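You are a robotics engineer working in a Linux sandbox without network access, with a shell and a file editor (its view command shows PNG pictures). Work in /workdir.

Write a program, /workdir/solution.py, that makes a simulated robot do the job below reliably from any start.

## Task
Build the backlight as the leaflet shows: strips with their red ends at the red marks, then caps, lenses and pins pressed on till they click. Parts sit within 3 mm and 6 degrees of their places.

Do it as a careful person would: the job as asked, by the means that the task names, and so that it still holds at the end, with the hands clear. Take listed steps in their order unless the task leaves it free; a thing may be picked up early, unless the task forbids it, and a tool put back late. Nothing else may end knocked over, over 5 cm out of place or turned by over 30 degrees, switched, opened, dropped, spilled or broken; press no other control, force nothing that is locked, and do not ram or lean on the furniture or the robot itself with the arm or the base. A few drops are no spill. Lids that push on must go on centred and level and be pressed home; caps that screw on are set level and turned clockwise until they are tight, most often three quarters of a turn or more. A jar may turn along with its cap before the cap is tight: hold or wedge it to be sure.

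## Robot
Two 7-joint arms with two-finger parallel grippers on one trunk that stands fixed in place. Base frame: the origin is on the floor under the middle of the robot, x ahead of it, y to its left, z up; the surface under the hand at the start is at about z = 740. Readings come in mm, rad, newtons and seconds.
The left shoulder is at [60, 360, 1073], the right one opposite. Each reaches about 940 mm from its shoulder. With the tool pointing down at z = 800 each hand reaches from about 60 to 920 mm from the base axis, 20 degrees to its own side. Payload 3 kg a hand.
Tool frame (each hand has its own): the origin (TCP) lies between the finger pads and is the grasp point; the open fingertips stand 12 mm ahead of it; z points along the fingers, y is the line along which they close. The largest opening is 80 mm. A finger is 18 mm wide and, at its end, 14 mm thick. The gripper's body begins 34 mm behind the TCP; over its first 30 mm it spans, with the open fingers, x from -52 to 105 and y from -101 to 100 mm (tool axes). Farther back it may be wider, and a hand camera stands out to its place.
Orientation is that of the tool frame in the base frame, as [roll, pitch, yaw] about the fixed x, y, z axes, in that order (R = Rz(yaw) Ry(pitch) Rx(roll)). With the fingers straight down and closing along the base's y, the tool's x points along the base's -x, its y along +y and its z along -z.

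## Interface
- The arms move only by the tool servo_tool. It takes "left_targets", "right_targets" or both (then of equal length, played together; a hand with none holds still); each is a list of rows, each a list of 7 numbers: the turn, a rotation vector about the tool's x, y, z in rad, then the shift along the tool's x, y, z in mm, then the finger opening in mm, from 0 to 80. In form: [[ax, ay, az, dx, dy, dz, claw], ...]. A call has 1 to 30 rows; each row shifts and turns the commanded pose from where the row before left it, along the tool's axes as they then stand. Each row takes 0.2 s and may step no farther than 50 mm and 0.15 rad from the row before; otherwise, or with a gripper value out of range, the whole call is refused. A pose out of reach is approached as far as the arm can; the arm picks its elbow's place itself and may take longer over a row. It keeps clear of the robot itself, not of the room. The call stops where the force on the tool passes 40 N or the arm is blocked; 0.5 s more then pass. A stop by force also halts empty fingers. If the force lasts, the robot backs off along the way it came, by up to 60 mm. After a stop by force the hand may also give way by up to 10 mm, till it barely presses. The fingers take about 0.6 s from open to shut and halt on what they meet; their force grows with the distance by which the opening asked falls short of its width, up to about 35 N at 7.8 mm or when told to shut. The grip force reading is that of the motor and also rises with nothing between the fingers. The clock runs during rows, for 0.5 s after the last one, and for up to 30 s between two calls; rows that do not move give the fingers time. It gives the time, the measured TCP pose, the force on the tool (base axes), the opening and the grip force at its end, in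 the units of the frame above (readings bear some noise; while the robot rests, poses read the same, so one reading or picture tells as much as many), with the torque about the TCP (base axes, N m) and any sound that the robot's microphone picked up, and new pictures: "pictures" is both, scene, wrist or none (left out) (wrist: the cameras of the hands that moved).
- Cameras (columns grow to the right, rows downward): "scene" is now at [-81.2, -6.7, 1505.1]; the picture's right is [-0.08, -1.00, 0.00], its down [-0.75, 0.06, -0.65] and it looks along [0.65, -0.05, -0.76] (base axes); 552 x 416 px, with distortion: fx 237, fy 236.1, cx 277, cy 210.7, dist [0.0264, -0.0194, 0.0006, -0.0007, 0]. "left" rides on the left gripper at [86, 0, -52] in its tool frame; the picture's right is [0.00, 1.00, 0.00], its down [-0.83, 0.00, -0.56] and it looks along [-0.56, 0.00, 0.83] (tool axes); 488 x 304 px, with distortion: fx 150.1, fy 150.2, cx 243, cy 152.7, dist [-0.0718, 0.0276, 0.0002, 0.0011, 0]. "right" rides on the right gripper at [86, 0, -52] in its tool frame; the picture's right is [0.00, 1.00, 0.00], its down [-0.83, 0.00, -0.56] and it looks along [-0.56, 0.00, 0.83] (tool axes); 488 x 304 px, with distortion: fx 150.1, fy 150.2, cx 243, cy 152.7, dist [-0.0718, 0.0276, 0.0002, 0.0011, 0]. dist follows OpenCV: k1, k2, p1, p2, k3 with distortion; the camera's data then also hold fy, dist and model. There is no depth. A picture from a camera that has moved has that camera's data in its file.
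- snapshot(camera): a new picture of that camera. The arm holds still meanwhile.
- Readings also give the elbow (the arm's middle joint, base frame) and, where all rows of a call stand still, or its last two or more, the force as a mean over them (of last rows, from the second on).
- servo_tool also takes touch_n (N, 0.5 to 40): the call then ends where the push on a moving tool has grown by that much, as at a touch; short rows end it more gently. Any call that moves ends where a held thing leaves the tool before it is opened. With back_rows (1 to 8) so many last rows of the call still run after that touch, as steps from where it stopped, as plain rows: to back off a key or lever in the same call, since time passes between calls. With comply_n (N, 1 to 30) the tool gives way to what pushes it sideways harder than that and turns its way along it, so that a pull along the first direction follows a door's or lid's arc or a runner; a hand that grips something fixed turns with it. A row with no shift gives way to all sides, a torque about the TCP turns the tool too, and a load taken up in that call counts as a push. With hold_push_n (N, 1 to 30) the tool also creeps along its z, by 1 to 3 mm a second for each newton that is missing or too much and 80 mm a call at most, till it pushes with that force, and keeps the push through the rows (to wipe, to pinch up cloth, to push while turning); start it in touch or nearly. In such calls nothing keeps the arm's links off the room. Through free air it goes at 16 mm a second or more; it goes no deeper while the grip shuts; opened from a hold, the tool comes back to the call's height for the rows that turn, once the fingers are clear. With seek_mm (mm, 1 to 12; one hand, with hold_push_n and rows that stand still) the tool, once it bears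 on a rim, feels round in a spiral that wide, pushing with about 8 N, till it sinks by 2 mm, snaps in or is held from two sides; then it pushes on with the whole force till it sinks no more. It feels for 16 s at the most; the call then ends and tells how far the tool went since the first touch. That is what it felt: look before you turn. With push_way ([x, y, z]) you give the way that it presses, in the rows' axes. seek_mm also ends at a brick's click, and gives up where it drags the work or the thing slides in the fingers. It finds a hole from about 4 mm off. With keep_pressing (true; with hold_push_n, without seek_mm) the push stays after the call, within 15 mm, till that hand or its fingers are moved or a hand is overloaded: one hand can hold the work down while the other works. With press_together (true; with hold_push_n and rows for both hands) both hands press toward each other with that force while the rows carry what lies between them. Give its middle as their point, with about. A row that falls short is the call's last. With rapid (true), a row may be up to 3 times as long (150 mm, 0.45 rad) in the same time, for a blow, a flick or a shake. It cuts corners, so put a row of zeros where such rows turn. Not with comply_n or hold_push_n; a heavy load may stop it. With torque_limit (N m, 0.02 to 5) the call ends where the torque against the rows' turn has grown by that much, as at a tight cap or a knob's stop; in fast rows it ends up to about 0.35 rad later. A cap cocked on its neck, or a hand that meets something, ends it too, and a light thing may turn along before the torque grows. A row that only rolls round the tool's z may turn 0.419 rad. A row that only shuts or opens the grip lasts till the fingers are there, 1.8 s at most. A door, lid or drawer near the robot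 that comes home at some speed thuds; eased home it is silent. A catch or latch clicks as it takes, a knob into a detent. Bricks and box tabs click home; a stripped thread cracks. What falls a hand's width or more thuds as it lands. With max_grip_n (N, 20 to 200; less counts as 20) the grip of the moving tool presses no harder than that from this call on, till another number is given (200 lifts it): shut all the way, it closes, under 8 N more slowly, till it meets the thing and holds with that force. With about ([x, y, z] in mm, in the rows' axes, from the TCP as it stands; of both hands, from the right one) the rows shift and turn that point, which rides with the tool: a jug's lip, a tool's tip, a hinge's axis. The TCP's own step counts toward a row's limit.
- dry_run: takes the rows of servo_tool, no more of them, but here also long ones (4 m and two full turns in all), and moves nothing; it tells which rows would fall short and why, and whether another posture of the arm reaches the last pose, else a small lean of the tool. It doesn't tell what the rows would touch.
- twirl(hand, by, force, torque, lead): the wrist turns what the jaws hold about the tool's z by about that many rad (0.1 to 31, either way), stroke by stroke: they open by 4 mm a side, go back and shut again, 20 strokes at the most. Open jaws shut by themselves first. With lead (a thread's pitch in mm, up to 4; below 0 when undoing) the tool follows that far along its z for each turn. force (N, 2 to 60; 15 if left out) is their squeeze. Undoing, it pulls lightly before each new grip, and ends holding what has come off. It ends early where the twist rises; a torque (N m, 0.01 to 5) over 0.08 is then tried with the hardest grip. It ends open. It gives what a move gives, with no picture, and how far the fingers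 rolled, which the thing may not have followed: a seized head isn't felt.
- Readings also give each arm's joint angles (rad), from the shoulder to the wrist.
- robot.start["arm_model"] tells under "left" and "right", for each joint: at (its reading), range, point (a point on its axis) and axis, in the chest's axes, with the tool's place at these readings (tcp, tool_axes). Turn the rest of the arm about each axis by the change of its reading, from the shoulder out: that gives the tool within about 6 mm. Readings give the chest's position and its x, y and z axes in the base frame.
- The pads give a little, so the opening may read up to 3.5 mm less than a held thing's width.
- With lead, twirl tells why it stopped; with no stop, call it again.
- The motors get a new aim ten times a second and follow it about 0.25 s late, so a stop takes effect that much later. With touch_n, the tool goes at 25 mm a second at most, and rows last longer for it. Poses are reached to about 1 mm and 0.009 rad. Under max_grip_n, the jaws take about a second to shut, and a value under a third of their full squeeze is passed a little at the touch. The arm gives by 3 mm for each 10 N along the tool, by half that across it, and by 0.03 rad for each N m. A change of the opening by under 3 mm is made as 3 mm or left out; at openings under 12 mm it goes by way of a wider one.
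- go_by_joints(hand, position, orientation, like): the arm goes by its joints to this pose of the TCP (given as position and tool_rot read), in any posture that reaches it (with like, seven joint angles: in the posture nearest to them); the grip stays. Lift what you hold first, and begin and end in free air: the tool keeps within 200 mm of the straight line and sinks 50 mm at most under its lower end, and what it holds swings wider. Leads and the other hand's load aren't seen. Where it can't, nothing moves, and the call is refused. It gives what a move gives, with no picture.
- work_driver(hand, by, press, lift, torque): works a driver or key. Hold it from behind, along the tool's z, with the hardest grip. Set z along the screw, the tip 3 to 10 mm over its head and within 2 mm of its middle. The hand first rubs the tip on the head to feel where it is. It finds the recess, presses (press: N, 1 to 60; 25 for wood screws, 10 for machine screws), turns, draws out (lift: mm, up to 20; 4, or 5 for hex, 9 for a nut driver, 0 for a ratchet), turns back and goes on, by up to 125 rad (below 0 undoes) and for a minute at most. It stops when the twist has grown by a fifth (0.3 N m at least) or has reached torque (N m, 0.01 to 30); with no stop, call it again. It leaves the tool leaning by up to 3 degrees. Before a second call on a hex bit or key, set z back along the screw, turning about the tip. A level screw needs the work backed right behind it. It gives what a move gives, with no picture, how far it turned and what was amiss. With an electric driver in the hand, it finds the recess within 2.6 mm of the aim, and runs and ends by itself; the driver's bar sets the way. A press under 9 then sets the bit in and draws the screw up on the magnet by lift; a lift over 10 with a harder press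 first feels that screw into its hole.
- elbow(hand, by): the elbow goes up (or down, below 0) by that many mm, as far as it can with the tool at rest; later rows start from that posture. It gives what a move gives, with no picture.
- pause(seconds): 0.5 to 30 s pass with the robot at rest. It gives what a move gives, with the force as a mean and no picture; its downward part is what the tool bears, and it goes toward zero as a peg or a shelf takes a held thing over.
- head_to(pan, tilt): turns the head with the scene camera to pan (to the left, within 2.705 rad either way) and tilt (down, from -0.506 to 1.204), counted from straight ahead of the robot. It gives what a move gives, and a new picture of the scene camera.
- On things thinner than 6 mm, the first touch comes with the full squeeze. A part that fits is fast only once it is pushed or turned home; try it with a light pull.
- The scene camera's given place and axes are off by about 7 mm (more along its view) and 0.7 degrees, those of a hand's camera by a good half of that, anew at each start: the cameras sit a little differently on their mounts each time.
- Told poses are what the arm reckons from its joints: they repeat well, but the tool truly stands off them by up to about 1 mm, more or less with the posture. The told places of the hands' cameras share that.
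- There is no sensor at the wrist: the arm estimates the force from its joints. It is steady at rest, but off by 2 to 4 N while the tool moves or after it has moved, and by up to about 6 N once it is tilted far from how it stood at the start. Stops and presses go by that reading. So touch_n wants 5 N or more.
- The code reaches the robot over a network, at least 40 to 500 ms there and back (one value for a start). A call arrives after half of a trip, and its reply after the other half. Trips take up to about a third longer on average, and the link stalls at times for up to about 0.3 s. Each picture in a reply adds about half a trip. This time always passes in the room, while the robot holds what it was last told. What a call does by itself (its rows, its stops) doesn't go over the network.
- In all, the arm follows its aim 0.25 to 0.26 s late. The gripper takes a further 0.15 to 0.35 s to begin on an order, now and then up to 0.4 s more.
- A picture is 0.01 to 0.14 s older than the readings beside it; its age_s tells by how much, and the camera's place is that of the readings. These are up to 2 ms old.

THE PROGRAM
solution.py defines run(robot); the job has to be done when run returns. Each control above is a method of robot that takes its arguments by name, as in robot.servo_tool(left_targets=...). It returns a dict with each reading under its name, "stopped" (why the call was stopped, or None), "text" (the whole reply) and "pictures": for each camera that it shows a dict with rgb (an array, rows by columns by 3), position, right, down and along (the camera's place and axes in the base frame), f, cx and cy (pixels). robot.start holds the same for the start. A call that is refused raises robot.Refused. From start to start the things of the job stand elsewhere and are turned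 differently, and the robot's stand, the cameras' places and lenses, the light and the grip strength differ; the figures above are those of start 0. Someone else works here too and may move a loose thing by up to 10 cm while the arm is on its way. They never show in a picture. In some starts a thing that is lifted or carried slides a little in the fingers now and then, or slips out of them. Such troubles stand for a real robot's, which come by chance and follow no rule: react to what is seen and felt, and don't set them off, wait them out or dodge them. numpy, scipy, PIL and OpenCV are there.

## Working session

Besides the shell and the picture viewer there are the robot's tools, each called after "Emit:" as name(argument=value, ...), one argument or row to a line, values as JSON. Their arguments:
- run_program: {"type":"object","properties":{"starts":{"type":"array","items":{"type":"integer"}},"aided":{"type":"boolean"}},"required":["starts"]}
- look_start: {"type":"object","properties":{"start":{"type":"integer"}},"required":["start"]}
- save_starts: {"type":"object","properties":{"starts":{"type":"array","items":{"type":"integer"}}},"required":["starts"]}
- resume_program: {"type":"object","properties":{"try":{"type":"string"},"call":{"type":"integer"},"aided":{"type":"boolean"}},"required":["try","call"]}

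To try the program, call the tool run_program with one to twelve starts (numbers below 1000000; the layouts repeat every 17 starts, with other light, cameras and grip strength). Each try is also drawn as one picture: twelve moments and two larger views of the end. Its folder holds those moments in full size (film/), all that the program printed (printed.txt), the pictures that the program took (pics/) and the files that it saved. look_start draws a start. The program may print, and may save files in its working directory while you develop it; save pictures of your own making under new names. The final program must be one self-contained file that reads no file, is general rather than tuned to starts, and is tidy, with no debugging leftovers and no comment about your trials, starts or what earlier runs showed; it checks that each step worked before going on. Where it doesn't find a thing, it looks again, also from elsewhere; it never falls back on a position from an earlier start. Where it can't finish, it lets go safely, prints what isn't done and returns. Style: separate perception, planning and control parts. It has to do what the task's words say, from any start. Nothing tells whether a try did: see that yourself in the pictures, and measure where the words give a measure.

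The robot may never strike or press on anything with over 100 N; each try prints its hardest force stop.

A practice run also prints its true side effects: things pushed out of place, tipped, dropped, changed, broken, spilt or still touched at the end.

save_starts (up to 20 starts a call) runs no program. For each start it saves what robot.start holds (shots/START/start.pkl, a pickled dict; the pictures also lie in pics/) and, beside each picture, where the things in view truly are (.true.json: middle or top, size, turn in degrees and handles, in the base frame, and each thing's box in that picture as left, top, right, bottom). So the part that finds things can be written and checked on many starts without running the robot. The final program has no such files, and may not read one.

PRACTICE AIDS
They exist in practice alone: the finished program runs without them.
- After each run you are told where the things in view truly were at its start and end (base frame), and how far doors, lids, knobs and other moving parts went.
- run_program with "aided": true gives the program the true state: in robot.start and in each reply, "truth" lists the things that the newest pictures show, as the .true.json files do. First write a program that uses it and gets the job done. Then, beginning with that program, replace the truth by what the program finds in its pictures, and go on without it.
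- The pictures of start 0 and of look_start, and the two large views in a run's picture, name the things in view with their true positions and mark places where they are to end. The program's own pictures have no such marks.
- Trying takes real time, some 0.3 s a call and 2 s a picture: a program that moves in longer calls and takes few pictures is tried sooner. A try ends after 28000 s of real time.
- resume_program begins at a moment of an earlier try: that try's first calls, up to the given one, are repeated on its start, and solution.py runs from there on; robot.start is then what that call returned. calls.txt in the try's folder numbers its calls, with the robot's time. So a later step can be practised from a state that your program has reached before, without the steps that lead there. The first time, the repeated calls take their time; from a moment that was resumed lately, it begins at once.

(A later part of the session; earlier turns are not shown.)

Emit:
run_program(
  starts=[0,3,6,14],
  aided=true,
)

```text
start 0: the program ran to its end; ended at 1775 s after 571 calls; force stops 0; side effects: none; picture: runs/012_start0/film.png
truly, at the start (base frame, mm): backlight chassis middle [563.0, -34.0, 750.0], turned 17.0 degrees; diode strip middle [673.0, -222.0, 762.0], turned 0.0 degrees; diode strip middle [673.0, -272.0, 762.0], turned 0.0 degrees; diode strip middle [673.0, -322.0, 762.0], turned 0.0 degrees; retaining cap middle [761.0, -405.0, 757.0], turned -107.0 degrees; retaining cap middle [805.0, -533.0, 745.0], turned -76.0 degrees; retaining cap middle [707.0, -400.0, 757.0], turned -1.0 degrees; retaining cap middle [614.0, -530.0, 745.0], turned -27.0 degrees; retaining cap middle [496.0, -370.0, 745.0], turned 28.0 degrees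; retaining cap middle [562.0, -460.0, 745.0], turned -83.0 degrees; diode lens middle [690.0, 357.0, 744.0], turned -50.0 degrees; diode lens middle [791.0, 376.0, 744.0], turned -75.0 degrees; diode lens middle [805.0, 232.0, 744.0], turned 5.0 degrees; diode lens middle [746.0, 380.0, 744.0], turned 30.0 degrees; diode lens middle [701.0, 270.0, 756.0], turned -90.0 degrees; diode lens middle [701.0, 228.0, 756.0], turned -90.0 degrees
truly, at the end (base frame, mm): backlight chassis middle [569.0, -40.0, 750.0], turned 17.0 degrees; diode strip middle [570.0, -40.0, 755.0], turned 17.0 degrees; diode strip middle [587.0, -97.0, 755.0], turned 17.0 degrees; diode strip middle [552.0, 17.0, 755.0], turned 17.0 degrees; retaining cap middle [439.0, -17.0, 759.0], turned -8.0 degrees; retaining cap middle [474.0, -132.0, 759.0], turned 73.0 degrees; retaining cap middle [698.0, 0.0, 759.0], turned 1.0 degrees; retaining cap middle [681.0, 57.0, 759.0], turned -29.0 degrees; retaining cap middle [716.0, -58.0, 759.0], turned 19.0 degrees; retaining cap middle [457.0, -74.0, 759.0], turned -38.0 degrees; diode lens middle [791.0, 376.0, 744.0], turned -75.0 degrees; diode lens middle [664.0, -74.0, 757.0], turned -85.0 degrees; diode lens middle [587.0, -97.0, 757.0], turned -61.0 degrees; diode lens middle [719.0, 160.0, 744.0], turned 164.0 degrees; diode lens middle [629.0, 41.0, 757.0], turned -89.0 degrees; diode lens middle [570.0, -40.0, 757.0], turned 78.0 degrees
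[35] Trying again: the strip has shifted in the hand.
[54] Trying again: the chassis is not where it was.
[78] Trying again: the strip has shifted in the hand.
[99] Trying again: the chassis is not where it was.
[235] Trying again: a lens is not where it was.
[288] Trying again: the lens did not click.
[322] Trying again: the lens did not click.
[359] Trying again: a lens is not where it was.
[398] Trying again: a pin is not where it was.
[425] Trying again: the lens did not click.
[446] Trying again: a pin is not where it was.
[475] Trying again: the lens did not click.
[494] Trying again: the left arm finds no way.
[514] Trying again: the left arm did not arrive.
[536] Trying again: the lens did not click.
[563] Trying again: the left arm did not arrive.
[571] Not done: lens at (-80, -60), lens at (-80, 0), lens at (-80, 60), lens at (0, 60), pin at (-40, 30), pin at (40, -30)
[571] wall 5989 calls 571

start 3: the program ran to its end; ended at 758 s after 227 calls; force stops 0; side effects: none; picture: runs/012_start3/film.png
truly, at the start (base frame, mm): backlight chassis middle [607.0, 89.0, 750.0], turned -87.0 degrees; diode strip middle [673.0, -122.0, 762.0], turned 0.0 degrees; diode strip middle [673.0, -172.0, 762.0], turned 0.0 degrees; diode strip middle [673.0, -222.0, 762.0], turned 0.0 degrees; retaining cap middle [612.0, -320.0, 757.0], turned 69.0 degrees; retaining cap middle [570.0, -339.0, 757.0], turned 123.0 degrees; retaining cap middle [702.0, -288.0, 745.0], turned 49.0 degrees; retaining cap middle [523.0, -375.0, 745.0], turned 45.0 degrees; diode lens middle [800.0, 455.0, 744.0], turned 155.0 degrees; diode lens middle [747.0, 370.0, 756.0], turned -90.0 degrees; diode lens middle [781.0, 237.0, 744.0], turned 87.0 degrees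; diode lens middle [691.0, 461.0, 744.0], turned 90.0 degrees; diode lens middle [701.0, 370.0, 756.0], turned -90.0 degrees; diode lens middle [701.0, 328.0, 756.0], turned -90.0 degrees; diode lens middle [522.0, 376.0, 744.0], turned 33.0 degrees; diode lens middle [642.0, 376.0, 756.0], turned 31.0 degrees
truly, at the end (base frame, mm): backlight chassis middle [608.0, 89.0, 750.0], turned -87.0 degrees; diode strip middle [674.0, -120.0, 762.0], turned 0.0 degrees; diode strip middle [548.0, 86.0, 755.0], turned -87.0 degrees; diode strip middle [669.0, -196.0, 762.0], turned -6.0 degrees; retaining cap middle [612.0, -320.0, 757.0], turned 69.0 degrees; retaining cap middle [570.0, -339.0, 757.0], turned 123.0 degrees; retaining cap middle [702.0, -288.0, 745.0], turned 49.0 degrees; retaining cap middle [523.0, -375.0, 745.0], turned 45.0 degrees; diode lens middle [800.0, 455.0, 744.0], turned 155.0 degrees; diode lens middle [747.0, 370.0, 756.0], turned -90.0 degrees; diode lens middle [781.0, 237.0, 744.0], turned 87.0 degrees; diode lens middle [701.0, 370.0, 756.0], turned -90.0 degrees; diode lens middle [701.0, 328.0, 756.0], turned -90.0 degrees; diode lens middle [522.0, 376.0, 744.0], turned 33.0 degrees; diode lens middle [642.0, 376.0, 756.0], turned 31.0 degrees; diode lens middle [672.0, 276.0, 744.0], turned -15.0 degrees
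[33] Trying again: the strip has shifted in the hand.
[64] Trying again: the strip has shifted in the hand.
[92] Trying again: the strip has shifted in the hand.
[116] Trying again: the strip has shifted in the hand.
[138] Trying again: the strip has shifted in the hand.
[160] Trying again: the strip has shifted in the hand.
[182] Trying again: the strip has shifted in the hand.
[200] Trying again: the right hand lost its load.
[222] Trying again: the strip has shifted in the hand.
[227] Not done: strip at (0, 0), strip at (0, 60), cap at (-118, -60), cap at (135, -60), cap at (-118, 0), cap at (135, 0), cap at (-118, 60), cap at (135, 60), lens at (-80, -60), lens at (0, -60), lens at (80, -60), lens at (-80, 0), lens at (0, 0), lens at (80, 0), lens at (-80, 60), lens at (0, 60), lens at (80, 60), pin at (-40, 30), pin at (40, -30)
[227] wall 2246 calls 227

start 6: the program ran to its end; ended at 641 s after 199 calls; force stops 0; side effects: none; picture: runs/012_start6/film.png
truly, at the start (base frame, mm): backlight chassis middle [570.0, -6.0, 750.0], turned -28.0 degrees; diode strip middle [661.0, -217.0, 762.0], turned 2.0 degrees; diode strip middle [663.0, -267.0, 762.0], turned 2.0 degrees; diode strip middle [664.0, -317.0, 762.0], turned 2.0 degrees; retaining cap middle [681.0, -411.0, 757.0], turned 95.0 degrees; retaining cap middle [641.0, -386.0, 757.0], turned -81.0 degrees; retaining cap middle [773.0, -410.0, 745.0], turned -158.0 degrees; retaining cap middle [555.0, -381.0, 745.0], turned -51.0 degrees; retaining cap middle [509.0, -473.0, 745.0], turned 121.0 degrees; diode lens middle [796.0, 302.0, 744.0], turned -43.0 degrees; diode lens middle [815.0, 237.0, 744.0], turned -47.0 degrees; diode lens middle [799.0, 369.0,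 744.0], turned 139.0 degrees; diode lens middle [701.0, 270.0, 756.0], turned -90.0 degrees; diode lens middle [701.0, 228.0, 756.0], turned -90.0 degrees; diode lens middle [622.0, 404.0, 744.0], turned 61.0 degrees; diode lens middle [655.0, 270.0, 756.0], turned -90.0 degrees
truly, at the end (base frame, mm): backlight chassis middle [570.0, -6.0, 750.0], turned -28.0 degrees; diode strip middle [597.0, 48.0, 755.0], turned -28.0 degrees; diode strip middle [617.0, -174.0, 754.0], turned -22.0 degrees; diode strip middle [663.0, -317.0, 762.0], turned 1.0 degrees; retaining cap middle [555.0, -381.0, 745.0], turned -51.0 degrees; retaining cap middle [509.0, -473.0, 745.0], turned 121.0 degrees; diode lens middle [796.0, 302.0, 744.0], turned -43.0 degrees; diode lens middle [815.0, 237.0, 744.0], turned -47.0 degrees; diode lens middle [799.0, 369.0, 744.0], turned 139.0 degrees; diode lens middle [701.0, 270.0, 756.0], turned -90.0 degrees; diode lens middle [701.0, 228.0, 756.0], turned -90.0 degrees; diode lens middle [655.0, 270.0, 756.0], turned -90.0 degrees; diode lens middle [640.0, 215.0, 756.0], turned 2.0 degrees; support pin middle [493.0, 221.0, 746.0], turned 75.0 degrees; cap board middle [644.0, -406.0, 746.0], turned -81.0 degrees; strip rest middle [663.0, -268.0, 749.0], turned -88.0 degrees
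[45] Trying again: the strip has shifted in the hand.
[67] Trying again: the strip has shifted in the hand.
[91] Trying again: the strip has shifted in the hand.
[113] Trying again: the strip has shifted in the hand.
[133] Trying again: the right hand lost its load.
[156] Trying again: the fingers did not find what was seen.
[176] Trying again: the left hand lost its load.
[194] Trying again: the left hand lost its load.
[199] Not done: strip at (0, -60), strip at (0, 0), cap at (-118, -60), cap at (135, -60), cap at (-118, 0), cap at (135, 0), cap at (-118, 60), cap at (135, 60), lens at (-80, -60), lens at (0, -60), lens at (80, -60), lens at (-80, 0), lens at (0, 0), lens at (80, 0), lens at (-80, 60), lens at (0, 60), lens at (80, 60), pin at (-40, 30), pin at (40, -30)
[199] wall 1916 calls 199

start 14: the program ran to its end; ended at 767 s after 237 calls; force stops 0; side effects: none; picture: runs/012_start14/film.png
truly, at the start (base frame, mm): backlight chassis middle [694.0, -2.0, 750.0], turned -170.0 degrees; diode strip middle [689.0, -201.0, 762.0], turned 0.0 degrees; diode strip middle [689.0, -251.0, 762.0], turned 0.0 degrees; diode strip middle [688.0, -301.0, 762.0], turned 0.0 degrees; retaining cap middle [504.0, -367.0, 745.0], turned -1.0 degrees; retaining cap middle [579.0, -508.0, 745.0], turned -121.0 degrees; diode lens middle [922.0, 285.0, 744.0], turned 37.0 degrees; diode lens middle [846.0, 304.0, 756.0], turned 82.0 degrees; diode lens middle [824.0, 161.0, 744.0], turned -98.0 degrees; diode lens middle [887.0, 367.0, 744.0], turned -127.0 degrees; diode lens middle [801.0, 270.0, 756.0], turned -90.0 degrees; diode lens middle [802.0, 195.0, 749.0], turned -1.0 degrees; diode lens middle [763.0, 423.0, 744.0], turned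 -125.0 degrees; diode lens middle [745.0, 279.0, 756.0], turned -33.0 degrees; diode lens middle [764.0, 214.0, 756.0], turned -138.0 degrees; support pin middle [561.0, 227.0, 746.0], turned -27.0 degrees
truly, at the end (base frame, mm): backlight chassis middle [694.0, -5.0, 750.0], turned -170.0 degrees; diode strip middle [852.0, -122.0, 758.0], turned -33.0 degrees; diode strip middle [657.0, -98.0, 763.0], turned 83.0 degrees; diode strip middle [683.0, 67.0, 754.0], turned -176.0 degrees; retaining cap middle [504.0, -367.0, 745.0], turned -1.0 degrees; diode lens middle [922.0, 285.0, 744.0], turned 37.0 degrees; diode lens middle [846.0, 304.0, 756.0], turned 82.0 degrees; diode lens middle [824.0, 161.0, 744.0], turned -98.0 degrees; diode lens middle [801.0, 270.0, 756.0], turned -90.0 degrees; diode lens middle [802.0, 195.0, 749.0], turned -1.0 degrees; diode lens middle [763.0, 423.0, 744.0], turned -125.0 degrees; diode lens middle [745.0, 279.0, 756.0], turned -33.0 degrees; diode lens middle [764.0, 214.0, 756.0], turned -138.0 degrees; support pin middle [631.0, 395.0, 746.0], turned 1.0 degrees; support pin middle [561.0, 227.0, 746.0], turned -27.0 degrees
[33] Trying again: the strip has shifted in the hand.
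[51] Trying again: the right hand lost its load.
[75] Trying again: the strip has shifted in the hand.
[108] Trying again: the strip has shifted in the hand.
[124] Trying again: a strip can't be taken.
[138] Trying again: a strip can't be taken.
[154] Trying again: the chassis is not where it was.
[171] Trying again: the chassis is not where it was.
[191] Trying again: the strip has shifted in the hand.
[211] Trying again: the chassis is not where it was.
[228] Trying again: the chassis is not where it was.
[237] Not done: strip at (0, 0), strip at (0, 60), cap at (-118, -60), cap at (135, -60), cap at (-118, 0), cap at (135, 0), cap at (-118, 60), cap at (135, 60), lens at (-80, -60), lens at (0, -60), lens at (80, -60), lens at (-80, 0), lens at (0, 0), lens at (80, 0), lens at (-80, 60), lens at (0, 60), lens at (80, 60), pin at (-40, 30), pin at (40, -30)
[237] wall 2428 calls 237
```

```bash
cd /workdir; grep -v '^$' runs/012_start3/detail.txt | cut -c1-230 | head -40; echo; cut -c1-200 runs/012_start14/detail.txt | head -24
```

```text
[10|26.0] SURVEY table 740.0 {'chassis': (604.0, 93.0, -87), 'leaflet': (840.0, 172.0, 0), 'holder': (676.0, 370.0, 0), 'board': (555.0, -329.0, 168), 'rack': (670.0, -173.0, 0)} strips 0 {'cap': 6, 'lens': 11, 'pin': 2}
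[12|52.1]   lower right (400,120,752.0 y55 l0) over 0.3 xy [0.  0.7] yaw 0.01 F 1.5 touch
[24|86.0] SURVEY table 740.3 {'chassis': (607.0, 89.0, -87), 'leaflet': (840.0, 164.0, 2), 'holder': (678.0, 371.0, 0), 'board': (557.0, -329.0, 168), 'rack': (673.0, -173.0, 0)} strips 3 {'cap': 6, 'lens': 10, 'pin': 4}
[27|128.3]   lower right (673,-122,768.2 y180 l0) over 0.7 xy [-0.1  0.5] yaw -0.18 F 0.9 
[28|129.8]   grip 18.7 [0.  0.6 8.2] seating
[29|133.8]   in hand None
[31|140.3]   lower right (673,-122,768.2 y180 l0) over 0.6 xy [0. 1.] yaw 0.22 F 1.5 touch
[33|143.2] !! Trying again: the strip has shifted in the hand.
[47|177.8] SURVEY table 740.3 {'chassis': (607.0, 89.0, -87), 'leaflet': (844.0, 164.0, 0), 'holder': (678.0, 370.0, 0), 'board': (558.0, -328.0, 168), 'rack': (674.0, -173.0, 0)} strips 3 {'cap': 5, 'lens': 10, 'pin': 4}
[49|201.3]   lower right (673,-172,768.2 y180 l0) over 0.4 xy [1.1 0.2] yaw 0.23 F 2.0 
[50|202.7]   grip 18.7 [-1.   0.3  7.9] seating
[51|206.5]   in hand (array([0.2, 0.1, 0.2]), array([-0.,  0.,  0.]))
[51|206.5]   chassis (array([607.3,  88.6, 740.5]), -87.46)
[52|208.0]   in hand (array([ 0.2, -0.2, -0. ]), array([-0.1, -0.1,  0.1]))
[52|208.0]   chassis (array([607.3,  88.2, 740.9]), -87.55)
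[53|210.4]   lower right (547,85,761.6 y93 l0) over -0.0 xy [0.4 0.4] yaw -0.09 F 2.3 touch
[56|216.9]   chassis (array([607.8,  89.3, 739.8]), -87.44)
[58|222.6]   lower right (673,-222,768.4 y180 l0) over 0.3 xy [0.5 0.7] yaw 0.27 F 1.4 
[59|224.0]   grip 18.7 [-0.5  0.7  7.8] seating
[60|228.1]   in hand None
[62|234.3]   lower right (673,-222,768.4 y180 l0) over 0.2 xy [ 0.1 -0.7] yaw 0.1 F 5.6 
[64|237.5] !! Trying again: the strip has shifted in the hand.
[82|277.2] SURVEY table 740.3 {'chassis': (608.0, 89.0, -87), 'leaflet': (840.0, 160.0, 2), 'holder': (678.0, 370.0, 0), 'board': (558.0, -328.0, 168), 'rack': (673.0, -172.0, 0)} strips 2 {'cap': 6, 'lens': 11, 'pin': 4}
[84|300.1]   lower right (674,-121,768.4 y180 l0) over 0.9 xy [-0.4  0.7] yaw 0.26 F 0.6 
[85|301.5]   grip 18.7 [0.4 0.7 8.4] seating
[88|308.0]   in hand None
[90|314.3]   lower right (674,-121,768.4 y180 l0) over 0.7 xy [0.4 0.5] yaw 0.26 F 5.7 
[92|317.6] !! Trying again: the strip has shifted in the hand.
[108|353.7] SURVEY table 740.3 {'chassis': (608.0, 89.0, -87), 'leaflet': (840.0, 164.0, 2), 'holder': (678.0, 370.0, 0), 'board': (558.0, -328.0, 167), 'rack': (673.0, -173.0, 0)} strips 2 {'cap': 6, 'lens': 10, 'pin': 4}
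[110|378.4]   lower right (673,-222,768.3 y180 l0) over -0.3 xy [0.3 0.5] yaw -0.06 F 2.3 
[111|379.8]   grip 18.7 [-0.3  0.6  7.2] seating
[112|383.7]   in hand None
[114|389.9]   lower right (673,-222,768.3 y180 l0) over 0.3 xy [ 0.1 -0.3] yaw -0.41 F 3.5 
[116|392.8] !! Trying again: the strip has shifted in the hand.
[130|426.9] SURVEY table 740.3 {'chassis': (607.0, 89.0, -87), 'leaflet': (840.0, 164.0, 2), 'holder': (678.0, 370.0, 0), 'board': (558.0, -328.0, 168), 'rack': (675.0, -172.0, 0)} strips 2 {'cap': 6, 'lens': 8, 'pin': 6}
[132|453.0]   lower right (674,-121,768.6 y180 l0) over 0.8 xy [0.  0.1] yaw 0.12 F 2.5 
[133|454.4]   grip 18.7 [-0.   0.1  8.3] seating
[134|458.2]   in hand None
[136|464.5]   lower right (674,-121,768.6 y180 l0) over 0.7 xy [0.4 0.6] yaw 0.12 F 2.9 
[138|467.3] !! Trying again: the strip has shifted in the hand.

[10|25.9] SURVEY table 740.0 {'chassis': (692.0, 0.0, -170), 'leaflet': (960.0, -92.0, 4), 'holder': (778.0, 274.0, 0), 'board': (763.0, -402.0, -1), 'rack': (686.0, -248.0, -1)} strips 3 {'cap': 6, '
[12|46.0]   lower right (560,160,752.0 y46 l0) over 0.6 xy [ 0.1 -0.6] yaw -0.24 F 1.8 touch
[24|78.9] SURVEY table 740.6 {'chassis': (694.0, -2.0, -170), 'leaflet': (976.0, -112.0, 8), 'holder': (778.0, 272.0, 0), 'board': (768.0, -404.0, 0), 'rack': (690.0, -251.0, 0)} strips 3 {'cap': 6, '
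[27|119.9]   lower right (689,-200,768.2 y-0 l0) over -0.4 xy [ 0.3 -0.2] yaw 0.03 F 1.4 
[28|121.2]   grip 18.6 [0.3 0.1 7.1] seating
[29|127.7]   in hand None
[31|136.6]   lower right (689,-200,768.2 y-0 l0) over -0.3 xy [-0.1  0.2] yaw 0.03 F 4.3 
[33|139.1] !! Trying again: the strip has shifted in the hand.
[47|170.4] SURVEY table 740.6 {'chassis': (694.0, -2.0, -170), 'leaflet': (972.0, -96.0, 8), 'holder': (779.0, 271.0, 0), 'board': (768.0, -405.0, 0), 'rack': (690.0, -249.0, 1)} strips 3 {'cap': 5, '
[49|187.9]   lower right (689,-250,768.3 y-0 l0) over 0.6 xy [ 0.5 -0.3] yaw 0.19 F 0.4 
[50|189.3]   grip 18.9 [0.5 0.3 8.1] seating
[51|192.7]       >  R29 [686.5, -81.5, 811.7] F[1.3, -1.2, 0.1] op0.0/29.8 {'pictures': 'wrist'} stopped in row 15 (right hand): the held thing left the tool; the commanded pose is now the measured on
[51|192.7] !! Trying again: the right hand lost its load.
[67|227.5] SURVEY table 740.6 {'chassis': (694.0, -2.0, -170), 'leaflet': (972.0, -96.0, 8), 'holder': (779.0, 272.0, 0), 'board': (768.0, -404.0, 0), 'rack': (689.0, -250.0, 0)} strips 3 {'cap': 6, '
[69|246.7]   lower right (684,-81,768.5 y94 l-2) over 0.5 xy [-0.5 -0.6] yaw -0.1 F 1.7 
[70|248.0]   grip 18.9 [17.4 -0.6  7.9] seating
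[71|252.3]   in hand None
[73|258.6]   lower right (684,-81,768.5 y94 l-2) over 0.1 xy [ 0.5 -0.2] yaw -0.27 F 2.7 
[75|261.4] !! Trying again: the strip has shifted in the hand.
[91|294.6] SURVEY table 740.6 {'chassis': (694.0, -2.0, -170), 'leaflet': (972.0, -108.0, 8), 'holder': (778.0, 271.0, 0), 'board': (768.0, -404.0, 0), 'rack': (690.0, -250.0, 0)} strips 3 {'cap': 6, 
[93|315.2]   lower right (670,-301,768.1 y180 l0) over -0.4 xy [ 0.1 -0.1] yaw 0.02 F 1.7 
[94|316.8]   grip 18.6 [17.9  0.1  7.1] seating
[95|322.8]   in hand (array([-0.5, -0.8, -0.1]), array([ 0. ,  0.1, -0. ]))
[95|322.8]   chassis (array([694.2,  -1.5, 740.6]), -170.04)
```

```bash
cd /workdir; ls; wc -l src/*.py; ls runs | tail -20; ls runs/012_start0 | head; cat dev/mk.sh; cat dev/xj.py; cat dev/harness.py; cat dev/lib.py
```

```text
__pycache__
dev
pics
runs
shots
solution.py
src
start0
v
  311 src/a_geometry.py
  275 src/b1_view.py
  244 src/b2_chassis.py
  144 src/b3_parts.py
  192 src/b4_scene.py
   56 src/c1_reach.py
   54 src/c2_relief.py
  304 src/c3_planner.py
  168 src/d_arm.py
  367 src/e_job.py
 2115 total
010_start1
010_start14
010_start16
010_start2
011_start0
011_start10
011_start11
011_start12
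011_start13
011_start15
011_start4
011_start5
011_start6
011_start7
011_start8
011_start9
012_start0
012_start14
012_start3
012_start6
calls.txt
detail.txt
film
film.png
log.pkl
pics
printed.txt
solution.py
#!/bin/bash
# mk.sh [experiment files...] : builds solution.py with the harness
cd /workdir; cat src/*.py dev/harness.py "$@" > solution.py; python3 -m py_compile solution.py && echo built
_DETAIL=[]
def _f(p): return f'({p.position[0]:.0f},{p.position[1]:.0f},{p.position[2]:.1f} y{p.yaw/DEG:.0f} l{p.lean/DEG:.0f})'
def _p(p): return f'{p.kind.name}{p.centre.round(1)} t{p.tilt/DEG:.0f} y{wrap(p.yaw)/DEG:.0f}'
def _wrap(cls,name,after):
    f=getattr(cls,name)
    def g(self,*a,**k):
        r=f(self,*a,**k); after(self,r,*a,**k); return r
    setattr(cls,name,g)
def instrument(rec,job):
    import builtins
    def log(*a): _DETAIL.append(f'[{rec.n}|{rec.last.get("clock")}] '+' '.join(map(str,a)))
    rec.say=log
    def loud(*a): builtins.print(f'[{rec.n}]',*a); log('!!',*a)
    globals()['print']=loud
    def near(c,names):
        T=[t for t in rec.truth or [] if t['name'].split()[-1] in names]
        if not T: return ''
        t=min(T,key=lambda t:np.linalg.norm(t['centre']-c)); return f"T {t['name'].split()[-1]} d{(t['centre']-c).round(1)} t{t['tilt']} y{t['yaw']}"
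    def surveyed(s,r,views):
        log('SURVEY table',round(s.table,1),{n:(*f.origin[:2].round().tolist(),round(f.yaw/DEG)) for n,f in s.furniture.items()},'strips',len(s.strips),{k.name:len(s.loose(k)) for k in (CAP,LENS,PIN)})
    _wrap(Scene,'survey',surveyed)
    _wrap(Scene,'track_chassis',lambda s,r,v: log('  chassis',r and (r.origin.round(1),round(r.yaw/DEG,2))))
    _wrap(Scene,'shows_filled',lambda s,r,v,seat: r or log('  filled?',seat,r))
    _wrap(Job,'inspect',lambda s,r,arm,part: log('INSPECT',arm.side,_p(r[0]),near(r[0].centre,('cap','lens','pin'))))
    _wrap(Job,'examine',lambda s,r,views,part: log('  examine',len(views),_p(r),'q',s.q,near(r.centre,('cap','lens','pin'))))
    idf=identify
    def ident(views,guess,scope):
        r=idf(views,guess,scope); job.q=[round(float(x.quality),2) for x in r]; return r
    globals()['identify']=ident
    sih=strip_in_hand
    def sih2(view,hold):
        r=sih(view,hold); log('  in hand',r and ((hold.inverse()@r).origin.round(1),(Rotation.from_matrix((hold.inverse()@r).axes).as_rotvec()/DEG).round(1))); return r
    globals()['strip_in_hand']=sih2
    _wrap(Arm,'lower',lambda s,r,goal,**k: log('  lower',s.side,_f(goal),'over',round(r,1),'xy',(s.tool.origin-goal.position)[:2].round(1),'yaw',round((Pose.near(s.tool,goal.yaw).yaw-goal.yaw)/DEG,2),'F',round(s.push,1),'touch' if s.reading['stopped'] else '') or setattr(s,'goal',goal))
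    _wrap(Arm,'grip',lambda s,r,part,hold,tr: log('  grip',s.opening,hold.origin.round(1),'seating' if tr.seating else f'put lean {tr.put_lean/DEG:.0f}'))
    _wrap(Arm,'bear_down',lambda s,r,f: log('  bear',f,'->',s.reading[s.side+'_contact_force'],'over',round(s.height_over(s.goal),1),'CLICK' if r else '',s.reading['stopped'] or ''))
    _wrap(Arm,'feel_in',lambda s,r: log('  FEEL',s.push,'over',round(s.height_over(s.goal),1),'xy',(s.tool.origin-s.goal.position)[:2].round(1),'CLICK' if r else ''))
    _wrap(Job,'seat_part',lambda s,r,arm: log('SEATED',sum(x.filled for x in s.scene.seats)))
def experiment(rec):
    rec.verbose=False
    job=Job(rec); instrument(rec,job)
    try:
        try: job.build()
        finally: job.wind_up()
    except Exception: print(_tb.format_exc())
    open('detail.txt','w').write('\n'.join(_DETAIL)+'\n')


# ---- development harness (not part of the final program) ----
import pickle as _pickle, traceback as _tb, time as _time, os as _os
np.set_printoptions(precision=2, suppress=True, linewidth=170)
import sys as _sys, types as _types
def _expose():
    m=_types.ModuleType('solmod'); _sys.modules['solmod']=m
    for k,v in list(globals().items()):
        if isinstance(v,type) and v.__module__ in (__name__,'solmod') or isinstance(v,_types.FunctionType) and v.__module__==__name__:
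            v.__module__='solmod'; setattr(m,k,v)
class Recorder:
    def __init__(s, robot, verbose=True):
        s._r=robot; s.start={'arm_model':_pickle.load(open('/workdir/shots/0/start.pkl','rb'))['arm_model'],**robot.start}; s.Refused=robot.Refused; s.log=[]; s.n=0; s.verbose=verbose; s.truth=robot.start.get('truth'); s.t0=_time.time(); s.last=robot.start
        s._keep('start',{},robot.start)
    def _keep(s,name,k,r):
        q={a:b for a,b in r.items() if a!='pictures'}
        q['pictures']={c:{**p,'rgb':cv2.imencode('.png',np.asarray(p['rgb']))[1].tobytes()} for c,p in (r.get('pictures') or {}).items()}
        s.log.append((name,k,q))
    def __getattr__(s,name):
        f=getattr(s._r,name)
        def call(**k):
            r=f(**k); s.n+=1; s._keep(name,k,r)
            if r.get('truth'): s.truth=r['truth']
            if 'clock' in r: s.last=r
            extra=[l for l in r['text'].split('\n') if l and not l.startswith(('left_','right_','chest','head','clock','picture','left joints allow','right joints allow'))]
            if s.verbose or [l for l in extra if 'changed by as much' not in l and l!='heard: snap']:
                hs=[h for h in ('left','right') if h+'_targets' in k or k.get('hand')==h]
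                o={a:b for a,b in k.items() if not a.endswith('_targets')}
                (s.__dict__.get('say') or print)(f'      >',name if name!='servo_tool' else '',*[f"{h[0].upper()}{len(k.get(h+'_targets',[]))} {r[h+'_position']} F{r[h+'_contact_force']} op{r[h+'_opening']}/{r[h+'_grasp_force']}" for h in hs if h+'_position' in r],o or '',' | '.join(extra).replace('the force on the tool changed by as much as was asked; the commanded pose now lies on the row\'s line, as far along as the tool got','TOUCH'))
            return r
        return call
    def save(s):
        _pickle.dump(s.log,open('log.pkl','wb'))
        print('wall',round(_time.time()-s.t0),'calls',s.n)
def run(robot):
    _expose(); rec=Recorder(robot)
    try: experiment(rec)
    except Exception: print(_tb.format_exc())
    finally: rec.save()
import glob,pickle,json,sys,time
_src=''.join(open(f).read() for f in sorted(glob.glob('/workdir/src/*.py')))
open('/tmp/_all.py','w').write(_src)
sys.path.insert(0,'/tmp')
from _all import *
import _all; sys.modules['solmod']=_all
np.set_printoptions(precision=2, suppress=True, linewidth=170)
def mkview(r,h,optics): return View(r['pictures'][h],optics,Frame(r[h+'_position'],Rotation.from_euler('xyz',r[h+'_tool_rot']).as_matrix()),r[h+'_opening'])
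def truth(s):
    things={}
    for c in ('scene','left','right'):
        for t in json.load(open(f'/workdir/shots/{s}/pics/000_{c}.true.json'))['things']: things[(t['name'],tuple(t['centre']))]=t
    return list(things.values())
def draw(view,items,k=3,crop=None):
    im=cv2.resize(view.rgb.clip(0,255).astype(np.uint8),None,fx=k,fy=k,interpolation=cv2.INTER_CUBIC)
    for j,(frame,of) in enumerate(items):
        o=of(frame.inverse()(view.camera.origin)); P=frame(o.points)
        if not len(P): continue
        vis,found,n,off=view.find_edges(P,o,frame.axes,2); px=view.project(P)
        for p,a,b,d in zip(px,vis,found,off):
            if a: cv2.circle(im,tuple(((p+.5)*k*16).astype(int).tolist()),16,(0,255,0) if b and abs(d)<.7 else (255,0,255),-1,cv2.LINE_AA,4)
    if crop is not None:
        c=view.project(crop[0]); r=crop[1]
        im=cv2.getRectSubPix(im,(int(2*r*k),int(2*r*k)),tuple(((c+.5)*k).tolist()))
    return im
def sheet(ims,cols,path='/workdir/v/a.png'):
    H=max(i.shape[0] for i in ims);W=max(i.shape[1] for i in ims)
    ims=[cv2.copyMakeBorder(i,0,H-i.shape[0],0,W-i.shape[1],0) for i in ims]
    while len(ims)%cols: ims.append(ims[0]*0)
    cv2.imwrite(path,np.vstack([np.hstack(ims[i:i+cols]) for i in range(0,len(ims),cols)])[...,::-1])
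def loadlog(run):
    L=pickle.load(open(glob.glob(f'/workdir/runs/{run}*/log.pkl')[0],'rb'))
    for n,k,q in L:
        for p in q['pictures'].values():
            if isinstance(p['rgb'],bytes): p['rgb']=cv2.imdecode(np.frombuffer(p['rgb'],np.uint8),1)
    return L

def views(L,optics):
    out={}; last=None
    for i,(n,k,q) in enumerate(L):
        if 'clock' in q: last=q
        for h in ('left','right'):
            if h in q['pictures']: out[i,h]=mkview({**last,'pictures':q['pictures']},h,optics[h])
    return out
from scipy.optimize import least_squares
def dims(V,model,par,sig={},reaches=(3,2,1.5,1.5)):
    """model(p,view)->[(frame,outline)] with a point count that is stable under small changes"""
    names=list(par); x=np.array([par[n] for n in names],float); x0=x.copy(); S=np.array([sig.get(n,3.) for n in names])
    for reach in reaches:
        J=[];M=[];G=[]
        for v in V:
            items=model(dict(zip(names,x)),v); alts=[model(dict(zip(names,x+1e-4*e)),v) for e in np.eye(len(x))]
            for j,(f,o) in enumerate(items):
                if not len(o.points) or any(len(a[j][1].points)!=len(o.points) for a in alts): continue
                P=f(o.points); vis,found,n,off=v.find_edges(P,o,f.axes,reach); b=v.project(P)
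                J.append(np.array([((v.project(a[j][0](a[j][1].points))-b)*n).sum(1)*1e4 for a in alts]).T[found]); M.append(off[found])
        J=np.vstack(J);M=np.concatenate(M); d=np.zeros(len(x))
        for sc in (1.5,.8,.4,.4):
            w=1/(1+((M-J@d)/sc)**2)/.25; H=(J.T*w)@J+np.diag(1/S**2); d=np.linalg.solve(H,(J.T*w)@M-(x-x0)/S**2)
        x=x+d
    sd=np.sqrt(np.diag(np.linalg.inv(H)))
    print(' '.join(f'{n}={a:.2f}±{b:.2f}' for n,a,b in zip(names,x,sd)),'n',len(M),'med',np.median(abs(M-J@d)).round(2))
    return dict(zip(names,x))
```

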